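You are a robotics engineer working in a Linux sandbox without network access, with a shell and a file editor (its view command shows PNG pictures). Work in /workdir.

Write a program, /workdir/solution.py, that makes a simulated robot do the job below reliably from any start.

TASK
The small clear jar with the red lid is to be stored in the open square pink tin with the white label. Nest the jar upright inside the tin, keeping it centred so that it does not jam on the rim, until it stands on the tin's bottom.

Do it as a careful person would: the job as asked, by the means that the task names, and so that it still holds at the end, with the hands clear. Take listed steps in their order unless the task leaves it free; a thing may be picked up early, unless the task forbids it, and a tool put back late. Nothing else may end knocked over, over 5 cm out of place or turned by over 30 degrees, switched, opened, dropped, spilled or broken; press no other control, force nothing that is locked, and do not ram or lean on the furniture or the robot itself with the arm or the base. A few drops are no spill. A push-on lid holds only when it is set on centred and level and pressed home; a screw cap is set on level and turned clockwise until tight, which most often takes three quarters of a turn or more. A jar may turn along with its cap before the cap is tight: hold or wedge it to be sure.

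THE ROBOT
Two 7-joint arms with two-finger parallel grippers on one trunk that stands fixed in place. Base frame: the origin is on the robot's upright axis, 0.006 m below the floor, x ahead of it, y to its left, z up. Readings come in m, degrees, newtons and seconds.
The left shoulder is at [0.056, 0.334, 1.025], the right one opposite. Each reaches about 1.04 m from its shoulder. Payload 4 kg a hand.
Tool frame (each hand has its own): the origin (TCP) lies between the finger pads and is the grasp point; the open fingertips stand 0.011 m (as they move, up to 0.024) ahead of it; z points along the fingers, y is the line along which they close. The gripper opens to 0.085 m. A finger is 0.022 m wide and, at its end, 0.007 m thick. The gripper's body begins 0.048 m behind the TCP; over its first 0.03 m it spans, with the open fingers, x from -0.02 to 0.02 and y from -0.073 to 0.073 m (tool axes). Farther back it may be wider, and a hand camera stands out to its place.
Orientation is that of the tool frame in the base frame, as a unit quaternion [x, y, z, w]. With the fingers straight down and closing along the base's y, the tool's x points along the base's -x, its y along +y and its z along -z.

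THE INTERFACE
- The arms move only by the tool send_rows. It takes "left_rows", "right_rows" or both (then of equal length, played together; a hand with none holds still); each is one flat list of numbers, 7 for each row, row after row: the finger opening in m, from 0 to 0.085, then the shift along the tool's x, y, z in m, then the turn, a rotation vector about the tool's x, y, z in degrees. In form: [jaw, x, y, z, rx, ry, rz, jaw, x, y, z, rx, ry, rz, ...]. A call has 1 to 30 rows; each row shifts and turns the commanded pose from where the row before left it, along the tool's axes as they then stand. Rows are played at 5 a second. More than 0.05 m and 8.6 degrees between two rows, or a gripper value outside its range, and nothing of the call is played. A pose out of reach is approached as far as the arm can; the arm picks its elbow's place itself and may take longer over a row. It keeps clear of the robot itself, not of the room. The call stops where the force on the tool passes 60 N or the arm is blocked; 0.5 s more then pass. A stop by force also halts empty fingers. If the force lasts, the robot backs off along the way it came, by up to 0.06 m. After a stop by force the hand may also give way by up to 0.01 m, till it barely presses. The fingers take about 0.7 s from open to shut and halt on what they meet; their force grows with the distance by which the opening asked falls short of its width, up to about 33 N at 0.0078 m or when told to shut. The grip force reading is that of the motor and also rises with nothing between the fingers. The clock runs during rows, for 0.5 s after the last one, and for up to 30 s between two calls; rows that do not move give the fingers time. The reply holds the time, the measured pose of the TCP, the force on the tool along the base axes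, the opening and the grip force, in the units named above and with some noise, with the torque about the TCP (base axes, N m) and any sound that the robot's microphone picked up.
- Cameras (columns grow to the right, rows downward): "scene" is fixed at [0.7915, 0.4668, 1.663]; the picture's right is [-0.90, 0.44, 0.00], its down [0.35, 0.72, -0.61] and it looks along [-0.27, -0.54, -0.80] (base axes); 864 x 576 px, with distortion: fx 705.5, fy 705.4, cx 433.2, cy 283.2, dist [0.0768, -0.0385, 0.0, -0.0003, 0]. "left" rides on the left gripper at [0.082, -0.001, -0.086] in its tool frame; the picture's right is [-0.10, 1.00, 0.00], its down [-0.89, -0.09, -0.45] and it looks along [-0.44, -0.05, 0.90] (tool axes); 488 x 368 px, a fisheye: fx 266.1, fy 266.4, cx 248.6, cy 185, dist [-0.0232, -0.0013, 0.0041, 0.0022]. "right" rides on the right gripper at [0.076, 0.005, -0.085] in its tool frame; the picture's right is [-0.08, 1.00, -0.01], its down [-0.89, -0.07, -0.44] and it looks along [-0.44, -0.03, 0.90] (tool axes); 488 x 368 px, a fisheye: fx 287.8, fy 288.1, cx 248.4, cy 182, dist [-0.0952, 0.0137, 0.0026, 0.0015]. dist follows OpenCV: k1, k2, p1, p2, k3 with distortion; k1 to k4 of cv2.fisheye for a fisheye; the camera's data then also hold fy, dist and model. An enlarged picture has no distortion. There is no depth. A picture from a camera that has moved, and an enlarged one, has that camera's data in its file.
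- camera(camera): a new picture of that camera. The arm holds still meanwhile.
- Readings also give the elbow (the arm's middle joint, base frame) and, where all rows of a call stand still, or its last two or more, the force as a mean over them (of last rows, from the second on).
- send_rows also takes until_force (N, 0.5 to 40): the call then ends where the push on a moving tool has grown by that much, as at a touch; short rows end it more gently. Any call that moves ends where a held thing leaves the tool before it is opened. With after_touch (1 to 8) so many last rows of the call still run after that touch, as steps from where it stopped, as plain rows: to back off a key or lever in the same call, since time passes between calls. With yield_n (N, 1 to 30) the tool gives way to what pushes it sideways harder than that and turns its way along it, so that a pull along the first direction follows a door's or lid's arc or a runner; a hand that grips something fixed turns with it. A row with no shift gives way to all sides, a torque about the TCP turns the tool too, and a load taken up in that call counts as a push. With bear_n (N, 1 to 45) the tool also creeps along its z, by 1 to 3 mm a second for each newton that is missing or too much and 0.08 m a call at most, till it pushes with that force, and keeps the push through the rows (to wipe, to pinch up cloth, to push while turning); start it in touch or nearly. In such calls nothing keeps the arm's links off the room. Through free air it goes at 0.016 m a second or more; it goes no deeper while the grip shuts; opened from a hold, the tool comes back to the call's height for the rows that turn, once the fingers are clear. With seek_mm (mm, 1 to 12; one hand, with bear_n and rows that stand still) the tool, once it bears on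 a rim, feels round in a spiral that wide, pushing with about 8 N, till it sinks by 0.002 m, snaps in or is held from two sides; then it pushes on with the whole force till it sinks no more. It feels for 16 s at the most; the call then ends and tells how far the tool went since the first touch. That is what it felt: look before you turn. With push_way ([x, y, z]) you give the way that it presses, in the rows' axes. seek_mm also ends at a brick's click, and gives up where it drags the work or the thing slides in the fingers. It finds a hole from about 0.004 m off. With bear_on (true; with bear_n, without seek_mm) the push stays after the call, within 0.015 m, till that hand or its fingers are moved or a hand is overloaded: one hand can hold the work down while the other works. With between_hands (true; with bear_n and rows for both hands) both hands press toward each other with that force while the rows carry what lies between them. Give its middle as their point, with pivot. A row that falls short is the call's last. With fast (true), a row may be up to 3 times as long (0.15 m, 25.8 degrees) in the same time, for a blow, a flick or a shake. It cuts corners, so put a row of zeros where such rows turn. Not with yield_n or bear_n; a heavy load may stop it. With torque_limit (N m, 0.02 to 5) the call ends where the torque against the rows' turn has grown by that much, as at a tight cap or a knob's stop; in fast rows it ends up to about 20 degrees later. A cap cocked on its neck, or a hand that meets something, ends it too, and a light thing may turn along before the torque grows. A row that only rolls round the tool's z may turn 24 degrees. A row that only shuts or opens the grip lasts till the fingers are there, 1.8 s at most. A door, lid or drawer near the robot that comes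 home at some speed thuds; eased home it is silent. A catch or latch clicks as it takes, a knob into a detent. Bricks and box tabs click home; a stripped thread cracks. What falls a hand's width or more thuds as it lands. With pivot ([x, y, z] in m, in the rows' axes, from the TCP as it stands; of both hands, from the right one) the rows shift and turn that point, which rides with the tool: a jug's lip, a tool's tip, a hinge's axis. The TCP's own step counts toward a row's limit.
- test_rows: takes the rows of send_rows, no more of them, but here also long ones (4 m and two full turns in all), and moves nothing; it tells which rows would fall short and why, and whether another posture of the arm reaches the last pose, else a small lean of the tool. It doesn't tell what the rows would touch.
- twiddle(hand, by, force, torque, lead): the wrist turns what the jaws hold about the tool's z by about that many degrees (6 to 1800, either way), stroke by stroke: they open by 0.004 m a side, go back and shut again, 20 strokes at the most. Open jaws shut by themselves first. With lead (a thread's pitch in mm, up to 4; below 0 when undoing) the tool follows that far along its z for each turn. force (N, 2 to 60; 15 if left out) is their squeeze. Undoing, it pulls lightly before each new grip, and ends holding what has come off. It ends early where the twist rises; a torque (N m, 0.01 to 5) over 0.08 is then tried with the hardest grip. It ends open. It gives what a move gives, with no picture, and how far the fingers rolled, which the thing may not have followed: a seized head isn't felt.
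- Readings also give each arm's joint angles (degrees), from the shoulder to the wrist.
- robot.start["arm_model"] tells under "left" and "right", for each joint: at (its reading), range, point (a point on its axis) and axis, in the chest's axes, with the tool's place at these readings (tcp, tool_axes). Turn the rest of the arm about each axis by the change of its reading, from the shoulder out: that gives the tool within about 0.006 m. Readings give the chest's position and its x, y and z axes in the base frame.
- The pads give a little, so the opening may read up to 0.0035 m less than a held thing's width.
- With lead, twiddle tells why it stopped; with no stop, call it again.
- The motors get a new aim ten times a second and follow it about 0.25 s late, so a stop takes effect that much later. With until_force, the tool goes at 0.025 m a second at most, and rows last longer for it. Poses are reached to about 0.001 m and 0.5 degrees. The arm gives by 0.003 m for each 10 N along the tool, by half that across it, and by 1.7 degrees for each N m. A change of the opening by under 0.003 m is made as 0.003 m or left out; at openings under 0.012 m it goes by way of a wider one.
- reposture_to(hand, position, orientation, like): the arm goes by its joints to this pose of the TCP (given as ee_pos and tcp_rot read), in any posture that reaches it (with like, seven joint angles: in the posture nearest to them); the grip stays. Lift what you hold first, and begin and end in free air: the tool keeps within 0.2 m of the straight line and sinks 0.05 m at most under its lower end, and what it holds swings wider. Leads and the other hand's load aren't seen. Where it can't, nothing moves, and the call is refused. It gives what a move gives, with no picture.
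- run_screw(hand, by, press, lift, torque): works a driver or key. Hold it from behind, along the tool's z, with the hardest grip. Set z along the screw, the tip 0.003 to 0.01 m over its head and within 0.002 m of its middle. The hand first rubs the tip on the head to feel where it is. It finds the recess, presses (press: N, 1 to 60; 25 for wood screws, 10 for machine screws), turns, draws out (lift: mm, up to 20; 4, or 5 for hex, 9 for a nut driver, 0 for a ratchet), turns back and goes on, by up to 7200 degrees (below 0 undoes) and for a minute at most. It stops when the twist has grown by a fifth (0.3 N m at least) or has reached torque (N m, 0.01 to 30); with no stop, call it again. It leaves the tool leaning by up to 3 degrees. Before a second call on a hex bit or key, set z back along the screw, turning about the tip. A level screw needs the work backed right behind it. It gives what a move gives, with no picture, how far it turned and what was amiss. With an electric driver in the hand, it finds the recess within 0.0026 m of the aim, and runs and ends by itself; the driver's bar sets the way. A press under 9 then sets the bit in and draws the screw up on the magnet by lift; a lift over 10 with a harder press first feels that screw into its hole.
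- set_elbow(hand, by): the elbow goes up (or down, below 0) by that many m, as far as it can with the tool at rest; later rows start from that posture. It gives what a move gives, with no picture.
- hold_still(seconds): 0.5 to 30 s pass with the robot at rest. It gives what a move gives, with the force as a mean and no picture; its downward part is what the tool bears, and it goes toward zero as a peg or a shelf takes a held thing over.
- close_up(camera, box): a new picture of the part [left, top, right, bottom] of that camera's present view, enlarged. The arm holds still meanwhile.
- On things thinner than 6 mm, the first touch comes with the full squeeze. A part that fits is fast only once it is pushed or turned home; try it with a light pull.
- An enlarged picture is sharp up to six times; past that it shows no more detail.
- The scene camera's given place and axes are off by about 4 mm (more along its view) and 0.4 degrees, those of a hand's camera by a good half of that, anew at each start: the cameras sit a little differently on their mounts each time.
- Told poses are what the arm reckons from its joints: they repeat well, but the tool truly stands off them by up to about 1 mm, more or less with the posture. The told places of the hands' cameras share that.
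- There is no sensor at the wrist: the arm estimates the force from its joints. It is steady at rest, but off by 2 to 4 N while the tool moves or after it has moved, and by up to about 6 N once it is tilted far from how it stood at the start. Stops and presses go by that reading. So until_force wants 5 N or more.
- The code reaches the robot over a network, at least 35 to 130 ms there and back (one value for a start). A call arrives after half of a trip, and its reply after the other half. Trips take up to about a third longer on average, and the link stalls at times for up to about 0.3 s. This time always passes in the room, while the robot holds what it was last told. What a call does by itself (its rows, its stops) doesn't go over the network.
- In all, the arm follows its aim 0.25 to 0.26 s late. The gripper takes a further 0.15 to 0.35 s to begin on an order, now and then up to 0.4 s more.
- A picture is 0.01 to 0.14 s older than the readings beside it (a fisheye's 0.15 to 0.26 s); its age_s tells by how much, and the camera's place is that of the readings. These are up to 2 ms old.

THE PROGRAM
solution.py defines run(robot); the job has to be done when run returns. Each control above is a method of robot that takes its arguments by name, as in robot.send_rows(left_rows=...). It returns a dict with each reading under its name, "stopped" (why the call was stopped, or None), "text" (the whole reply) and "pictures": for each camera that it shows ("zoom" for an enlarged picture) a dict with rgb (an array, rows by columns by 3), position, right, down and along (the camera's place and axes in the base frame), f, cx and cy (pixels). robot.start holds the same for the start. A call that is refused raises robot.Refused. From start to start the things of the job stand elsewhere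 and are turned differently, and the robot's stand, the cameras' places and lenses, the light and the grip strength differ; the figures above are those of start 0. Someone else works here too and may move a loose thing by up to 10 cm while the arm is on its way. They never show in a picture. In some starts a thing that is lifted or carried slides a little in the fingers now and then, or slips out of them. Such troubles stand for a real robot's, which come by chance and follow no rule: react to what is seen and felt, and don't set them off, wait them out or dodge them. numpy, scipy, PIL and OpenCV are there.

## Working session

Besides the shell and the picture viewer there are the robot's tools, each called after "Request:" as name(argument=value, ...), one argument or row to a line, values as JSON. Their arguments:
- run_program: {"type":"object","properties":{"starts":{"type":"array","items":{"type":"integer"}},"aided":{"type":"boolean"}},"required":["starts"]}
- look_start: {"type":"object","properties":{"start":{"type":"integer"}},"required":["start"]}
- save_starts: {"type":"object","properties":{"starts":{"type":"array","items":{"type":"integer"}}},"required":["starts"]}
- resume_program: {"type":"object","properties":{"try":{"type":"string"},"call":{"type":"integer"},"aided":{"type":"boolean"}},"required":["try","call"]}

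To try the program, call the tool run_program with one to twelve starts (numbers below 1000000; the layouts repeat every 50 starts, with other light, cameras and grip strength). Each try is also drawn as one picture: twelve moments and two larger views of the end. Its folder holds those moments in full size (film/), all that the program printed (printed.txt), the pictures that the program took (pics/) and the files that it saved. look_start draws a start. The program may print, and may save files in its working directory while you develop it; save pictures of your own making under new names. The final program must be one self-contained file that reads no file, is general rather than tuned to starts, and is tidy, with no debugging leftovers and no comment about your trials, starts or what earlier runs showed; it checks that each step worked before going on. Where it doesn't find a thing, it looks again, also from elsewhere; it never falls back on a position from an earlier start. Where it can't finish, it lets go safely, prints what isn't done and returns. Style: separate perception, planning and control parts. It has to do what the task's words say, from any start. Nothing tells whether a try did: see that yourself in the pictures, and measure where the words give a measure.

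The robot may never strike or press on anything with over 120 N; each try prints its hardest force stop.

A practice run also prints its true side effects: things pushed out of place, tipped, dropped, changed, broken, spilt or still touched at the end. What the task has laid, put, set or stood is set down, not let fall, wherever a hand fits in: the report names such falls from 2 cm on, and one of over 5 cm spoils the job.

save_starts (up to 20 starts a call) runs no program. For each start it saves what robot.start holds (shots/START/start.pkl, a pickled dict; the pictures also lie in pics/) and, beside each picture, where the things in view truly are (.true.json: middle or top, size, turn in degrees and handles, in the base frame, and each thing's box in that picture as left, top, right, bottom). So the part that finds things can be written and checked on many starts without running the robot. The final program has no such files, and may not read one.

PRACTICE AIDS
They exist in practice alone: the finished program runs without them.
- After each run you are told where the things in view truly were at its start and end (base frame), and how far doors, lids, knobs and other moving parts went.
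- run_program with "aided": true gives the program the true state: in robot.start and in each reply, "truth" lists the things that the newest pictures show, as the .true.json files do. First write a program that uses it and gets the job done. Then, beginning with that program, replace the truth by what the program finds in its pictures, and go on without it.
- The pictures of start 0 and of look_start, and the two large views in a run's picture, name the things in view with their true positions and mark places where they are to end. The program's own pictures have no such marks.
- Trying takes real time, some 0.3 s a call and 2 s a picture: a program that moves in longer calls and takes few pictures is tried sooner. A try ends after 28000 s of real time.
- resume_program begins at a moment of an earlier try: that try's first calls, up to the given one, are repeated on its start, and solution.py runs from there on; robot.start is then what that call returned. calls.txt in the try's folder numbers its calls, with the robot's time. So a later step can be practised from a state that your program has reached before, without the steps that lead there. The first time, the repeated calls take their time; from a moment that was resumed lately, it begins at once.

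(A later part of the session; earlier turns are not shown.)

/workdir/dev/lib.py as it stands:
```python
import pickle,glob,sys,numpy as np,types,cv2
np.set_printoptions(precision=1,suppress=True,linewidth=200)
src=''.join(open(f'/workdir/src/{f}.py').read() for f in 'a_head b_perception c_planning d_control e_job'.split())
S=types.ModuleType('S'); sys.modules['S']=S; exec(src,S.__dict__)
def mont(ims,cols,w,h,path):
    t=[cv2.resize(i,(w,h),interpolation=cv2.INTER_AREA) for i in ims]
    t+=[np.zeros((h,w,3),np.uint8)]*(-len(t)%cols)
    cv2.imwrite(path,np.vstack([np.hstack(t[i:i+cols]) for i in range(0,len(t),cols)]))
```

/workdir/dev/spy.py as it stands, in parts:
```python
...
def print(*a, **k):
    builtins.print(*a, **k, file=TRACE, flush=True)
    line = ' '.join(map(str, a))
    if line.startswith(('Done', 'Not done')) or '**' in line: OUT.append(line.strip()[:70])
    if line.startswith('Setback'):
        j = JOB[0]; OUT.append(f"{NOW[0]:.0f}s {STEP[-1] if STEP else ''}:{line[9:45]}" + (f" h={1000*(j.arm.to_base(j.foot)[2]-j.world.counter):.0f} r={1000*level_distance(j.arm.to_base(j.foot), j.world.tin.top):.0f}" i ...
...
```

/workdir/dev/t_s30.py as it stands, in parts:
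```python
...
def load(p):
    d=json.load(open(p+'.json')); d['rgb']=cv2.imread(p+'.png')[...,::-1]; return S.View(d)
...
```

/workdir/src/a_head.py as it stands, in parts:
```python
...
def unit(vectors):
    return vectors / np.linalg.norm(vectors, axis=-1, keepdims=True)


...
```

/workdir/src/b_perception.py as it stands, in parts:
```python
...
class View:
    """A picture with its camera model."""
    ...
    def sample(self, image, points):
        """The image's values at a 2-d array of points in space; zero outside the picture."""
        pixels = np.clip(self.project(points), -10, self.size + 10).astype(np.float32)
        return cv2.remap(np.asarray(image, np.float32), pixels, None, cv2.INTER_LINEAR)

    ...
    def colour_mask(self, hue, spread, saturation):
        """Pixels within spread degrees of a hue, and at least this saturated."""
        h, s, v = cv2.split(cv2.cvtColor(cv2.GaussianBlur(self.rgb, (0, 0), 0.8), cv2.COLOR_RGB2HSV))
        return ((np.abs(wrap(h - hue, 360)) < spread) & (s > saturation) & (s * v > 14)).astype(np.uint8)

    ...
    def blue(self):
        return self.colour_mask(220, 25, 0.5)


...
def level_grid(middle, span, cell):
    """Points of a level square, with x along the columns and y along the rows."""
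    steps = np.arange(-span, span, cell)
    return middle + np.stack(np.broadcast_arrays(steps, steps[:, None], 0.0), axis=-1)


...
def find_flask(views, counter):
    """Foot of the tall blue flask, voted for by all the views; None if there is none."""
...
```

View /workdir/runs/052_start357/film.png

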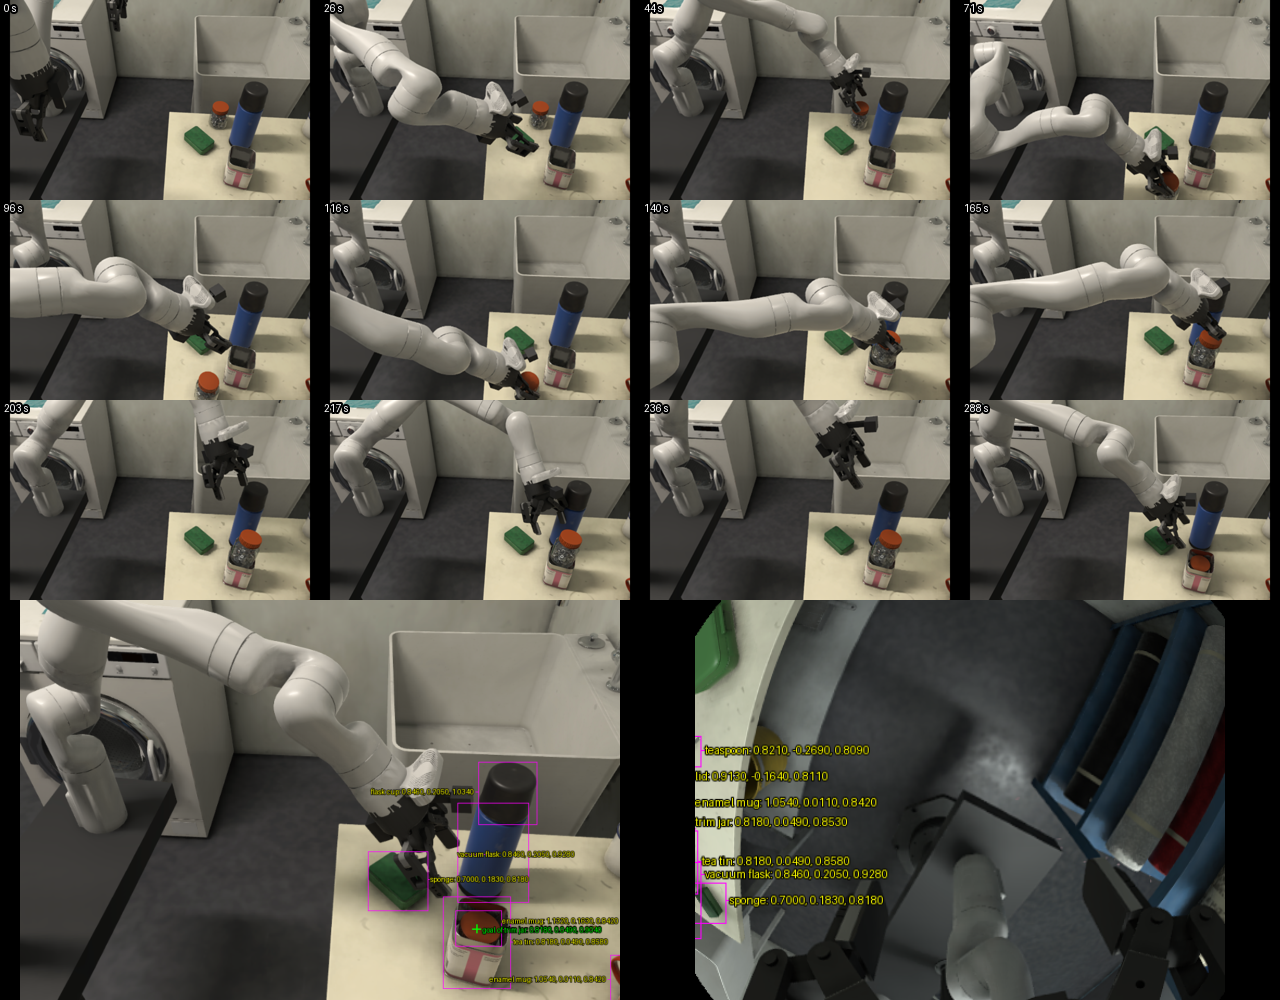

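```bash
cd /workdir && python3 - <<'E'
import sys; sys.path.insert(0,'dev')
from lib import *
np.set_printoptions(precision=3)
L=pickle.load(open('runs/052_start357/log.pkl','rb'))
views=[];ims=[]
for i,(n,k,rep,st,K) in enumerate(L):
    if 167<st['t']<229 and n=='camera' and (k['camera']!='scene' or st['t']<171):
        v=S.View(rep['pictures'][k['camera']]); views.append(v)
        f=S.find_flask(views,0.802); g=S.find_flask([v],0.802); print(i,k,st['t'],f,g)
        im=v.rgb[...,::-1].clip(0,255).astype(np.uint8).copy(); im[v.blue()>0]=(0,255,255); ims.append(im)
mont(ims,4,400,300,'/tmp/m.png')
E
```

```text
52 {'camera': 'scene'} 167.7 None None
53 {'camera': 'right'} 169.0 None None
54 {'camera': 'left'} 170.3 None None
55 {'camera': 'left'} 202.7 None None
58 {'camera': 'left'} 206.0 None None
61 {'camera': 'left'} 209.4 [ 0.442 -0.104  0.802] None
64 {'camera': 'left'} 212.9 [ 0.442 -0.096  0.802] None
66 {'camera': 'left'} 216.6 [ 0.442 -0.096  0.802] None
69 {'camera': 'left'} 220.1 [ 0.442 -0.096  0.802] None
72 {'camera': 'left'} 223.5 [0.858 0.216 0.802] None
75 {'camera': 'left'} 227.6 [0.866 0.224 0.802] [0.874 0.232 0.802]
```

View /tmp/m.png

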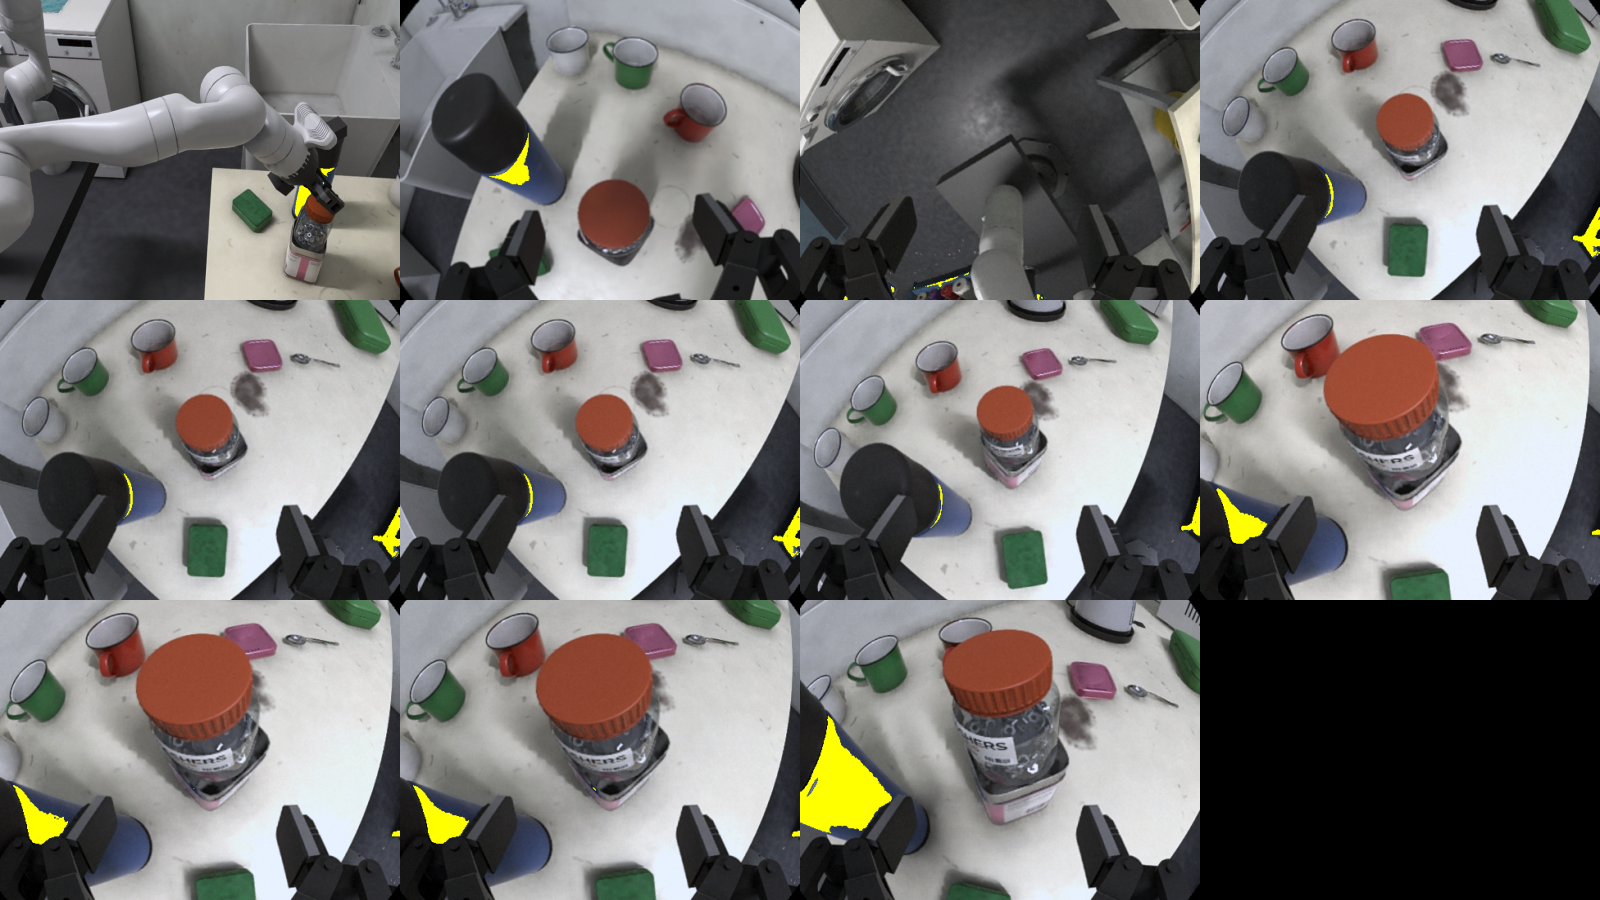

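```bash
cd /workdir && nproc && ls runs/*/log.pkl | wc -l && du -sh runs && cat > dev/t_flask3.py <<'E'
import sys; sys.path.insert(0,'dev')
from lib import *
from multiprocessing import Pool
cv2.setNumThreads(1)
UP=S.UP; SATS=(0.5,0.42,0.35,0.3)
def votes(view,counter):
    feet=S.level_grid((*S.WORK_CENTRE,counter),S.WORK_SPAN,0.008); hs=np.linspace(.03,.17,6)
    blue=np.dstack([view.colour_mask(220,25,s) for s in SATS]).astype(np.float32)
    away=S.unit((feet-view.position)*[1,1,0]+1e-9); side=np.cross(away,UP); R=S.FLASK_RADIUS
    G=[[feet+h*UP+s*R*side for h in hs for s in (-.7,0,.7)],[feet+h*UP+s*R*side for h in hs for s in (-1.4,1.4)],[feet-1.3*R*away,feet+S.FLASK_HEIGHT*UP]]
    sh=[np.mean([view.sample(blue,p) for p in g],axis=0) for g in G]
    return np.maximum(sh[0]-sh[1]-sh[2],0).astype(np.float16)
def one(p):
    try: L=pickle.load(open(p,'rb'))
    except Exception: return None
    if len(L[0])!=5: return None
    K=L[-1][4]; f=K.get('vacuum flask') or K.get('flask cup')
    if not f or 'tea tin' not in K: return None
    counter=K['tea tin']['foot_top_z'][0]
    C=[(k['camera'],rep,st) for n,k,rep,st,_ in L if n=='camera']
    out=[]; i=0; since=0
    while i<len(C):
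        if i+2<len(C) and C[i][0]=='scene' and {C[i+1][0],C[i+2][0]}=={'left','right'}:
            out.append(('survey',C[i][2]['t'],[votes(S.View(r['pictures'][c]),counter) for c,r,_ in C[i:i+3]])); i+=3; since=0; continue
        c,r,st=C[i]; i+=1
        if c!='scene' and st[c+'_opening']>.08 and since<5 and out:
            out.append(('watch',st['t'],[votes(S.View(r['pictures'][c]),counter)])); since+=1
    return p,np.array(f['centre'][:2]),out
if __name__=='__main__':
    ps=[p for p in sorted(glob.glob('runs/*/log.pkl')) if int(p[5:8])>=20]
    R=[r for r in Pool(4).map(one,ps,1) if r and r[2]]
    pickle.dump(R,open('/tmp/flask_votes.pkl','wb')); print(len(R))
E
time python3 dev/t_flask3.py
```

```text
2
238
16G	runsmultiprocessing.pool.RemoteTraceback: 
"""
Traceback (most recent call last):
  File "/workdir/dev/t_flask3.py", line 16, in one
    if len(L[0])!=5: return None
           ~^^^
IndexError: list index out of range
"""

The above exception was the direct cause of the following exception:

Traceback (most recent call last):
  File "/workdir/dev/t_flask3.py", line 31, in <module>
    R=[r for r in Pool(4).map(one,ps,1) if r and r[2]]
                  ~~~~~~~~~~~^^^^^^^^^^
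IndexError: list index out of range

real	2m46.508s
user	5m5.515s
sys	0m21.850s
```

```bash
cd /workdir && sed -i 's/if len(L\[0\])!=5/if not L or len(L[0])!=5/; s/Pool(4)/Pool(2)/' dev/t_flask3.py && time python3 dev/t_flask3.py && cat > dev/t_flask4.py <<'E'
import sys; sys.path.insert(0,'dev')
from lib import *
R=pickle.load(open('/tmp/flask_votes.pkl','rb'))
feet=S.level_grid((*S.WORK_CENTRE,0),S.WORK_SPAN,0.008)[...,:2]
for keep in (0,1):
  for si,s in enumerate((0.5,0.42,0.35,0.3)):
    E=[];bad={}; first=[]
    for p,true,out in R:
        V=0; est=None
        for j,(kind,t,vs) in enumerate(out):
            if kind=='survey': V=V*keep
            V=V+sum(v[...,si].astype(np.float32) for v in vs)
            b=np.unravel_index(cv2.GaussianBlur(V,(0,0),1.2).argmax(),V.shape)
            if V[b]>.6: est=feet[b]
            e=999 if est is None else 1000*np.linalg.norm(est-true); E.append(e)
            if j==0: first.append(V[b])
            if e>30: bad.setdefault(p[5:-8].replace('start',''),[]).append((j,round(e)))
    E=np.array(E); print(keep,s,len(E),np.percentile(E,[50,90,99]),(E>30).sum(),(E==999).sum(),'first',np.percentile(first,[0,5,50])*100,len(bad), str(bad)[:900])
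E
python3 dev/t_flask4.py
```

```text
176
0 0.5 3193 [ 6.4 16.  34.4] 68 2 first [ 38.9  77.6 169.1] 16 {'021_17': [(8, 31)], '023_105': [(20, 32)], '024_160': [(30, 718), (31, 718), (32, 718), (33, 718), (34, 718), (35, 718), (36, 718), (37, 718), (38, 34), (39, 34), (40, 34), (41, 34), (42, 718), (43, 34)], '026_209': [(0, 999)], '028_262': [(0, 999)], '033_255': [(0, 49), (1, 49), (2, 49), (3, 49), (4, 49), (5, 42)], '033_274': [(11, 46)], '034_212': [(13, 40), (14, 40), (15, 34), (16, 40), (17, 40)], '046_87': [(15, 34), (16, 34), (17, 34), (23, 31), (24, 31), (25, 31), (26, 31), (30, 33), (31, 33), (32, 33), (35, 33)], '047_380': [(11, 33), (16, 51), (19, 33), (20, 33), (21, 33)], '047_389': [(13, 37), (14, 37), (18, 37)], '049_389': [(30, 43)], '051_357': [(8, 30)], '052_301': [(10, 31), (14, 32), (15, 32), (19, 32), (20, 32), (24, 32), (25, 32), (29, 32), (30, 32), (34, 32), (35, 32), (39, 32)], '052_307': [(10, 530), (11, 530)], '052_357': [(15, 509), (16, 504), (17, 504)]}
0 0.42 3193 [ 6.1 15.  33.9] 56 3 first [ 27.8 116.9 195.4] 13 {'024_160': [(30, 718), (31, 718), (32, 718), (33, 718), (34, 718), (37, 718), (38, 34), (39, 34), (42, 718), (43, 34)], '026_209': [(0, 999)], '026_215': [(21, 660), (22, 660), (23, 660)], '028_262': [(0, 999)], '033_255': [(0, 49), (1, 49), (2, 49), (3, 49), (4, 49), (5, 42)], '033_273': [(18, 45)], '033_274': [(11, 46)], '034_212': [(13, 40), (14, 51), (15, 45), (16, 40), (17, 40)], '044_34': [(0, 999)], '046_87': [(12, 48), (13, 48), (14, 48), (17, 34), (23, 31), (24, 31), (25, 31), (26, 31), (29, 33), (30, 33), (31, 33), (32, 33), (34, 33), (35, 33)], '047_380': [(19, 33), (20, 33), (21, 33)], '047_389': [(14, 37)], '048_369': [(17, 33), (21, 33), (22, 33), (26, 33), (27, 33), (31, 33), (32, 33), (36, 33), (37, 33)]}
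0 0.35 3193 [ 6.  16.  39.6] 61 1 first [ 27.8 129.2 200. ] 12 {'021_1': [(8, 31)], '024_151': [(23, 34)], '024_160': [(30, 718), (31, 718), (32, 718), (33, 718), (34, 718), (37, 718), (38, 34), (39, 34)], '026_209': [(0, 44)], '026_212': [(21, 45), (22, 45)], '026_215': [(12, 717), (20, 670), (21, 660), (22, 660), (23, 660)], '028_262': [(0, 999), (13, 35), (19, 35), (25, 46), (31, 46), (36, 35), (37, 35), (38, 35), (39, 35), (40, 35), (41, 35), (42, 35), (43, 35), (44, 35), (45, 35), (46, 35)], '030_250': [(6, 860)], '033_255': [(0, 49), (1, 49), (2, 49), (3, 49), (4, 49), (5, 49)], '033_273': [(18, 45)], '034_212': [(13, 40), (14, 51), (15, 45), (16, 40), (17, 40)], '046_87': [(12, 48), (13, 48), (14, 48), (17, 34), (23, 31), (24, 31), (25, 31), (26, 31), (29, 33), (30, 33), (31, 33), (32, 33), (34, 33), (35, 33)]}
0 0.3 3193 [ 6.  16.1 44. ] 71 1 first [ 27.8 132.2 200. ] 12 {'021_1': [(8, 31)], '024_151': [(23, 34)], '024_160': [(30, 718), (31, 718), (32, 718), (33, 718), (34, 718), (37, 718), (38, 34), (39, 34), (43, 34)], '026_209': [(0, 44)], '026_212': [(21, 57), (22, 57)], '026_215': [(12, 717), (18, 717), (19, 717), (20, 717), (21, 660), (22, 660), (23, 660)], '028_262': [(0, 999), (11, 35), (13, 35), (19, 35), (22, 40), (23, 40), (25, 46), (31, 46), (34, 40), (35, 40), (36, 35), (37, 35), (38, 35), (39, 35), (40, 35), (41, 35), (42, 35), (43, 35), (44, 35), (45, 35), (46, 35)], '030_250': [(6, 860), (11, 860)], '033_255': [(0, 49), (1, 49), (2, 49), (3, 49), (4, 49), (5, 53)], '033_273': [(18, 45)], '034_212': [(13, 40), (14, 51), (15, 45), (16, 40), (17, 40)], '046_87': [(12, 48), (13, 48), (14, 48), (16, 34), (17, 34), (23, 31), (24, 31), (25, 31), (26, 31), (29, 33), (30, 33), (31, 33), (32, 33), (34, 33), (35, 33)]}
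1 0.5 3193 [ 5.7 10.6 21.3] 10 2 first [ 38.9  77.6 169.1] 3 {'026_209': [(0, 999)], '028_262': [(0, 999)], '033_255': [(0, 49), (1, 49), (2, 49), (3, 49), (4, 49), (5, 42), (6, 35), (7, 35)]}
1 0.42 3193 [ 5.1 10.6 19.6] 12 3 first [ 27.8 116.9 195.4] 4 {'026_209': [(0, 999)], '028_262': [(0, 999)], '033_255': [(0, 49), (1, 49), (2, 49), (3, 49), (4, 49), (5, 42), (6, 46), (7, 42), (8, 35)], '044_34': [(0, 999)]}
1 0.35 3193 [ 5.1 11.3 19.6] 12 1 first [ 27.8 129.2 200. ] 3 {'026_209': [(0, 44)], '028_262': [(0, 999)], '033_255': [(0, 49), (1, 49), (2, 49), (3, 49), (4, 49), (5, 49), (6, 46), (7, 46), (8, 46), (9, 42)]}
1 0.3 3193 [ 5.  10.6 19.6] 12 1 first [ 27.8 132.2 200. ] 3 {'026_209': [(0, 44)], '028_262': [(0, 999)], '033_255': [(0, 49), (1, 49), (2, 49), (3, 49), (4, 49), (5, 53), (6, 46), (7, 46), (8, 46), (9, 46)]}
real	2m32.724s
user	4m45.338s
sys	0m15.263s
```

```bash
cd /workdir && grep -h "\*\*" runs/0[2-5]*/trace.txt | sed 's/.*t=[0-9.]* \(.*\) moved.*/\1/' | sort | uniq -c; grep -l "flask.* moved" runs/*/trace.txt; sed -i 's/for keep in (0,1)/for keep in (0.5,0.7)/' dev/t_flask4.py && python3 dev/t_flask4.py | cut -c1-500
```

```text
      7 flask cup
      9 sponge
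     59 tea tin
     43 trim jar
      6 vacuum flask
runs/022_start5/trace.txt
runs/023_start105/trace.txt
runs/033_start255/trace.txt
runs/052_start357/trace.txt
0.5 0.5 3193 [ 5.7 12.1 28. ] 28 2 first [ 38.9  77.6 169.1] 5 {'024_160': [(23, 718), (24, 718), (25, 718), (26, 718), (27, 718), (29, 718), (30, 718), (31, 718), (32, 718), (33, 718), (34, 718), (35, 718), (36, 718), (37, 718), (39, 34), (41, 718), (42, 718)], '026_209': [(0, 999)], '028_262': [(0, 999)], '033_255': [(0, 49), (1, 49), (2, 49), (3, 49), (4, 49), (5, 42)], '046_87': [(24, 31), (25, 31), (26, 31)]}
0.5 0.42 3193 [ 5.7 11.4 25.8] 21 3 first [ 27.8 116.9 195.4] 5 {'024_160': [(27, 718), (29, 718), (30, 718), (31, 718), (32, 718), (33, 718), (34, 718), (36, 718), (37, 718), (39, 34), (41, 718), (42, 718)], '026_209': [(0, 999)], '028_262': [(0, 999)], '033_255': [(0, 49), (1, 49), (2, 49), (3, 49), (4, 49), (5, 42)], '044_34': [(0, 999)]}
0.5 0.35 3193 [ 5.7 11.7 24.8] 19 1 first [ 27.8 129.2 200. ] 5 {'024_160': [(27, 718), (29, 718), (30, 718), (31, 718), (32, 718), (33, 718), (34, 718), (37, 718), (42, 718)], '026_209': [(0, 44)], '028_262': [(0, 999)], '033_255': [(0, 49), (1, 49), (2, 49), (3, 49), (4, 49), (5, 49), (6, 46)], '046_87': [(23, 31)]}
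0.5 0.3 3193 [ 5.7 11.9 25.8] 18 1 first [ 27.8 132.2 200. ] 5 {'024_160': [(27, 718), (30, 718), (31, 718), (32, 718), (33, 718), (34, 718), (37, 718), (42, 718)], '026_209': [(0, 44)], '028_262': [(0, 999)], '033_255': [(0, 49), (1, 49), (2, 49), (3, 49), (4, 49), (5, 53), (6, 46)], '046_87': [(23, 31)]}
0.7 0.5 3193 [ 5.7 12.  25.5] 20 2 first [ 38.9  77.6 169.1] 4 {'024_160': [(30, 718), (31, 718), (32, 718), (33, 718), (34, 718), (35, 718), (36, 718), (37, 718), (38, 718), (41, 718), (42, 718)], '026_209': [(0, 999)], '028_262': [(0, 999)], '033_255': [(0, 49), (1, 49), (2, 49), (3, 49), (4, 49), (5, 42), (6, 35)]}
0.7 0.42 3193 [ 5.7 11.  19.9] 18 3 first [ 27.8 116.9 195.4] 5 {'024_160': [(30, 718), (31, 718), (32, 718), (33, 718), (34, 718), (36, 718), (37, 718), (42, 718)], '026_209': [(0, 999)], '028_262': [(0, 999)], '033_255': [(0, 49), (1, 49), (2, 49), (3, 49), (4, 49), (5, 42), (6, 46)], '044_34': [(0, 999)]}
0.7 0.35 3193 [ 5.7 11.3 22.6] 17 1 first [ 27.8 129.2 200. ] 4 {'024_160': [(30, 718), (31, 718), (32, 718), (33, 718), (34, 718), (37, 718), (42, 718)], '026_209': [(0, 44)], '028_262': [(0, 999)], '033_255': [(0, 49), (1, 49), (2, 49), (3, 49), (4, 49), (5, 49), (6, 46), (7, 46)]}
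0.7 0.3 3193 [ 5.1 11.3 22.6] 13 1 first [ 27.8 132.2 200. ] 4 {'024_160': [(34, 718), (37, 718)], '026_209': [(0, 44)], '028_262': [(0, 999)], '033_255': [(0, 49), (1, 49), (2, 49), (3, 49), (4, 49), (5, 53), (6, 46), (7, 46), (8, 46)]}
```

```bash
cd /workdir && for r in 022_start5 023_start105 033_start255; do echo == $r; grep -B3 -A2 "flask.* moved" runs/$r/trace.txt | cut -c1-190 | head -24; done; grep "sponge moved" runs/*/trace.txt | cut -c1-150
```

```text
== 022_start5
t=45.9 fit jar err [-0.5 -0.4  0.5] s=0.9981 tilt 0
t=45.9 lid_in_hand off [0.6 1.2 0. ] lean 24 o=0.0851 g=0.1 q=[54.7, 39.5, -17.5, 85.6, 19.7, 33.3, -14.4]
t=48.6 grasp 
   ** t=53.3 vacuum flask moved [15. 10.  1.] since t=50.7
   ** t=53.3 flask cup moved [15. 10.  0.] since t=50.7
   t=53.3 F=[0.8, -0.2, 1.1] o=0.0168 stopped in row 10 (right hand): the held thing left the tool
Setback: the jar is not in the fingers.
== 023_start105
t=94.5 fit jar err [ 0.9 -1.3 -0.4] s=0.9989 tilt 0
t=94.5 lid_in_hand off [0.4 2.3 2.5] lean 24 o=0.0851 g=0.1 q=[62.8, 34.3, -5.5, 93.2, 6.5, 28.6, -4.9]
t=97.5 grasp 
   ** t=103.6 vacuum flask moved [6. 5. 0.] since t=100.8
   ** t=103.6 flask cup moved [6. 4. 0.] since t=100.8
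   t=103.6 F=[-4.1, 1.7, -1.2] o=0.0029 stopped in row 10 (right hand): the held thing left the tool
Setback: the jar is not in the fingers.
   ** t=105.3 flask cup moved [-4. -1.  0.] since t=103.6
t=109.1 release 
t=113.8 survey jar err [-46.9  28.6  27.1] s=0.9989 tilt 90 tin err [-0.8  0.6  0.5] s=0.9950 yaw -0.7 flask [51.4 15.2] [0.512, 0.152, 1.034]
== 033_start255
t=40.7 fit jar err [ 0.5 -0.8  0.4] s=0.9967 tilt 0
t=43.5 take_hold o=0.0567 pose [23.5 24.   0. ] q=[ 50.3  45.  -28.7  78.2  48.6  52.4 -73. ]
t=43.5 grasp 
   ** t=48.7 vacuum flask moved [ 37. -23.   0.] since t=43.5
   ** t=48.7 flask cup moved [ 37. -23.   0.] since t=43.5
t=62.4 survey jar err [-45.2  17.2 -34.1] s=0.9967 tilt 90 tin err [ 2.8 10.7 -0.1] s=0.9973 yaw 1.0 flask [53.8 13.6] [0.543, 0.124, 1.034]
      re-aim, tracking error [-0.3  0.6  0.3] q=[  2.7  -2.6   3.5  81.7   0.2 100.9   1. ]
runs/021_start17/trace.txt:   ** t=124.7 sponge moved [37. 36. -2.] since t=122.8
runs/024_start160/trace.txt:   ** t=80.5 sponge moved [ 5. -1.  0.] since t=78.7
runs/026_start221/trace.txt:   ** t=92.3 sponge moved [ 5. -9.  0.] since t=88.6
runs/030_start250/trace.txt:   ** t=50.5 sponge moved [ 3. -4.  0.] since t=48.6
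runs/030_start263/trace.txt:   ** t=134.1 sponge moved [ 4. -5. 10.] since t=132.0
runs/030_start263/trace.txt:   ** t=136.4 sponge moved [ -6.   2. -11.] since t=134.1
runs/033_start273/trace.txt:   ** t=165.6 sponge moved [-1.  2.  4.] since t=160.9
runs/033_start273/trace.txt:   ** t=169.7 sponge moved [-2. -7. -5.] since t=168.2
runs/051_start372/trace.txt:   ** t=103.7 sponge moved [-2.  7.  0.] since t=101.3
```

```bash
cd /workdir && python3 - <<'E'
import sys; sys.path.insert(0,'dev')
from lib import *
np.set_printoptions(precision=3)
ims=[]
for r in ('033_start255','028_start262'):
  L=pickle.load(open(f'runs/{r}/log.pkl','rb')); K=L[-1][4]; c=K['tea tin']['foot_top_z'][0]
  views=[]
  for i,(n,k,rep,st,K) in enumerate([l for l in L if l[0]=='camera'][:8]):
        v=S.View(rep['pictures'][k['camera']]); views.append(v)
        f=S.find_flask(views,c); print(i,k,st['t'],f,(K.get('vacuum flask') or {}).get('centre'))
        im=v.rgb[...,::-1].clip(0,255).astype(np.uint8).copy(); im[v.colour_mask(220,25,.35)>0]=(0,255,255); ims.append(im)
mont(ims,4,360,260,'/tmp/m.png')
E
```

```text
0 {'camera': 'scene'} 0.0 [0.506 0.16  0.802] [0.506, 0.147, 0.928]
1 {'camera': 'left'} 1.2 [0.498 0.144 0.802] [0.506, 0.147, 0.928]
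2 {'camera': 'right'} 2.7 [0.498 0.144 0.802] [0.506, 0.147, 0.928]
3 {'camera': 'right'} 18.2 [0.498 0.144 0.802] [0.506, 0.147, 0.928]
4 {'camera': 'right'} 21.8 [0.498 0.144 0.802] [0.506, 0.147, 0.928]
5 {'camera': 'right'} 27.0 [0.498 0.144 0.802] [0.506, 0.147, 0.928]
6 {'camera': 'right'} 29.6 [0.498 0.144 0.802] [0.506, 0.147, 0.928]
7 {'camera': 'right'} 33.0 [0.506 0.144 0.802] [0.506, 0.147, 0.928]
0 {'camera': 'scene'} 0.0 None None
1 {'camera': 'left'} 1.2 None None
2 {'camera': 'right'} 2.8 None None
3 {'camera': 'left'} 25.5 [0.938 0.208 0.793] None
4 {'camera': 'left'} 28.8 [0.938 0.208 0.793] None
5 {'camera': 'left'} 34.2 [0.946 0.216 0.793] [0.949, 0.213, 0.919]
6 {'camera': 'left'} 37.6 [0.946 0.216 0.793] [0.949, 0.213, 0.919]
7 {'camera': 'scene'} 49.3 [0.946 0.216 0.793] [0.949, 0.213, 0.919]
```

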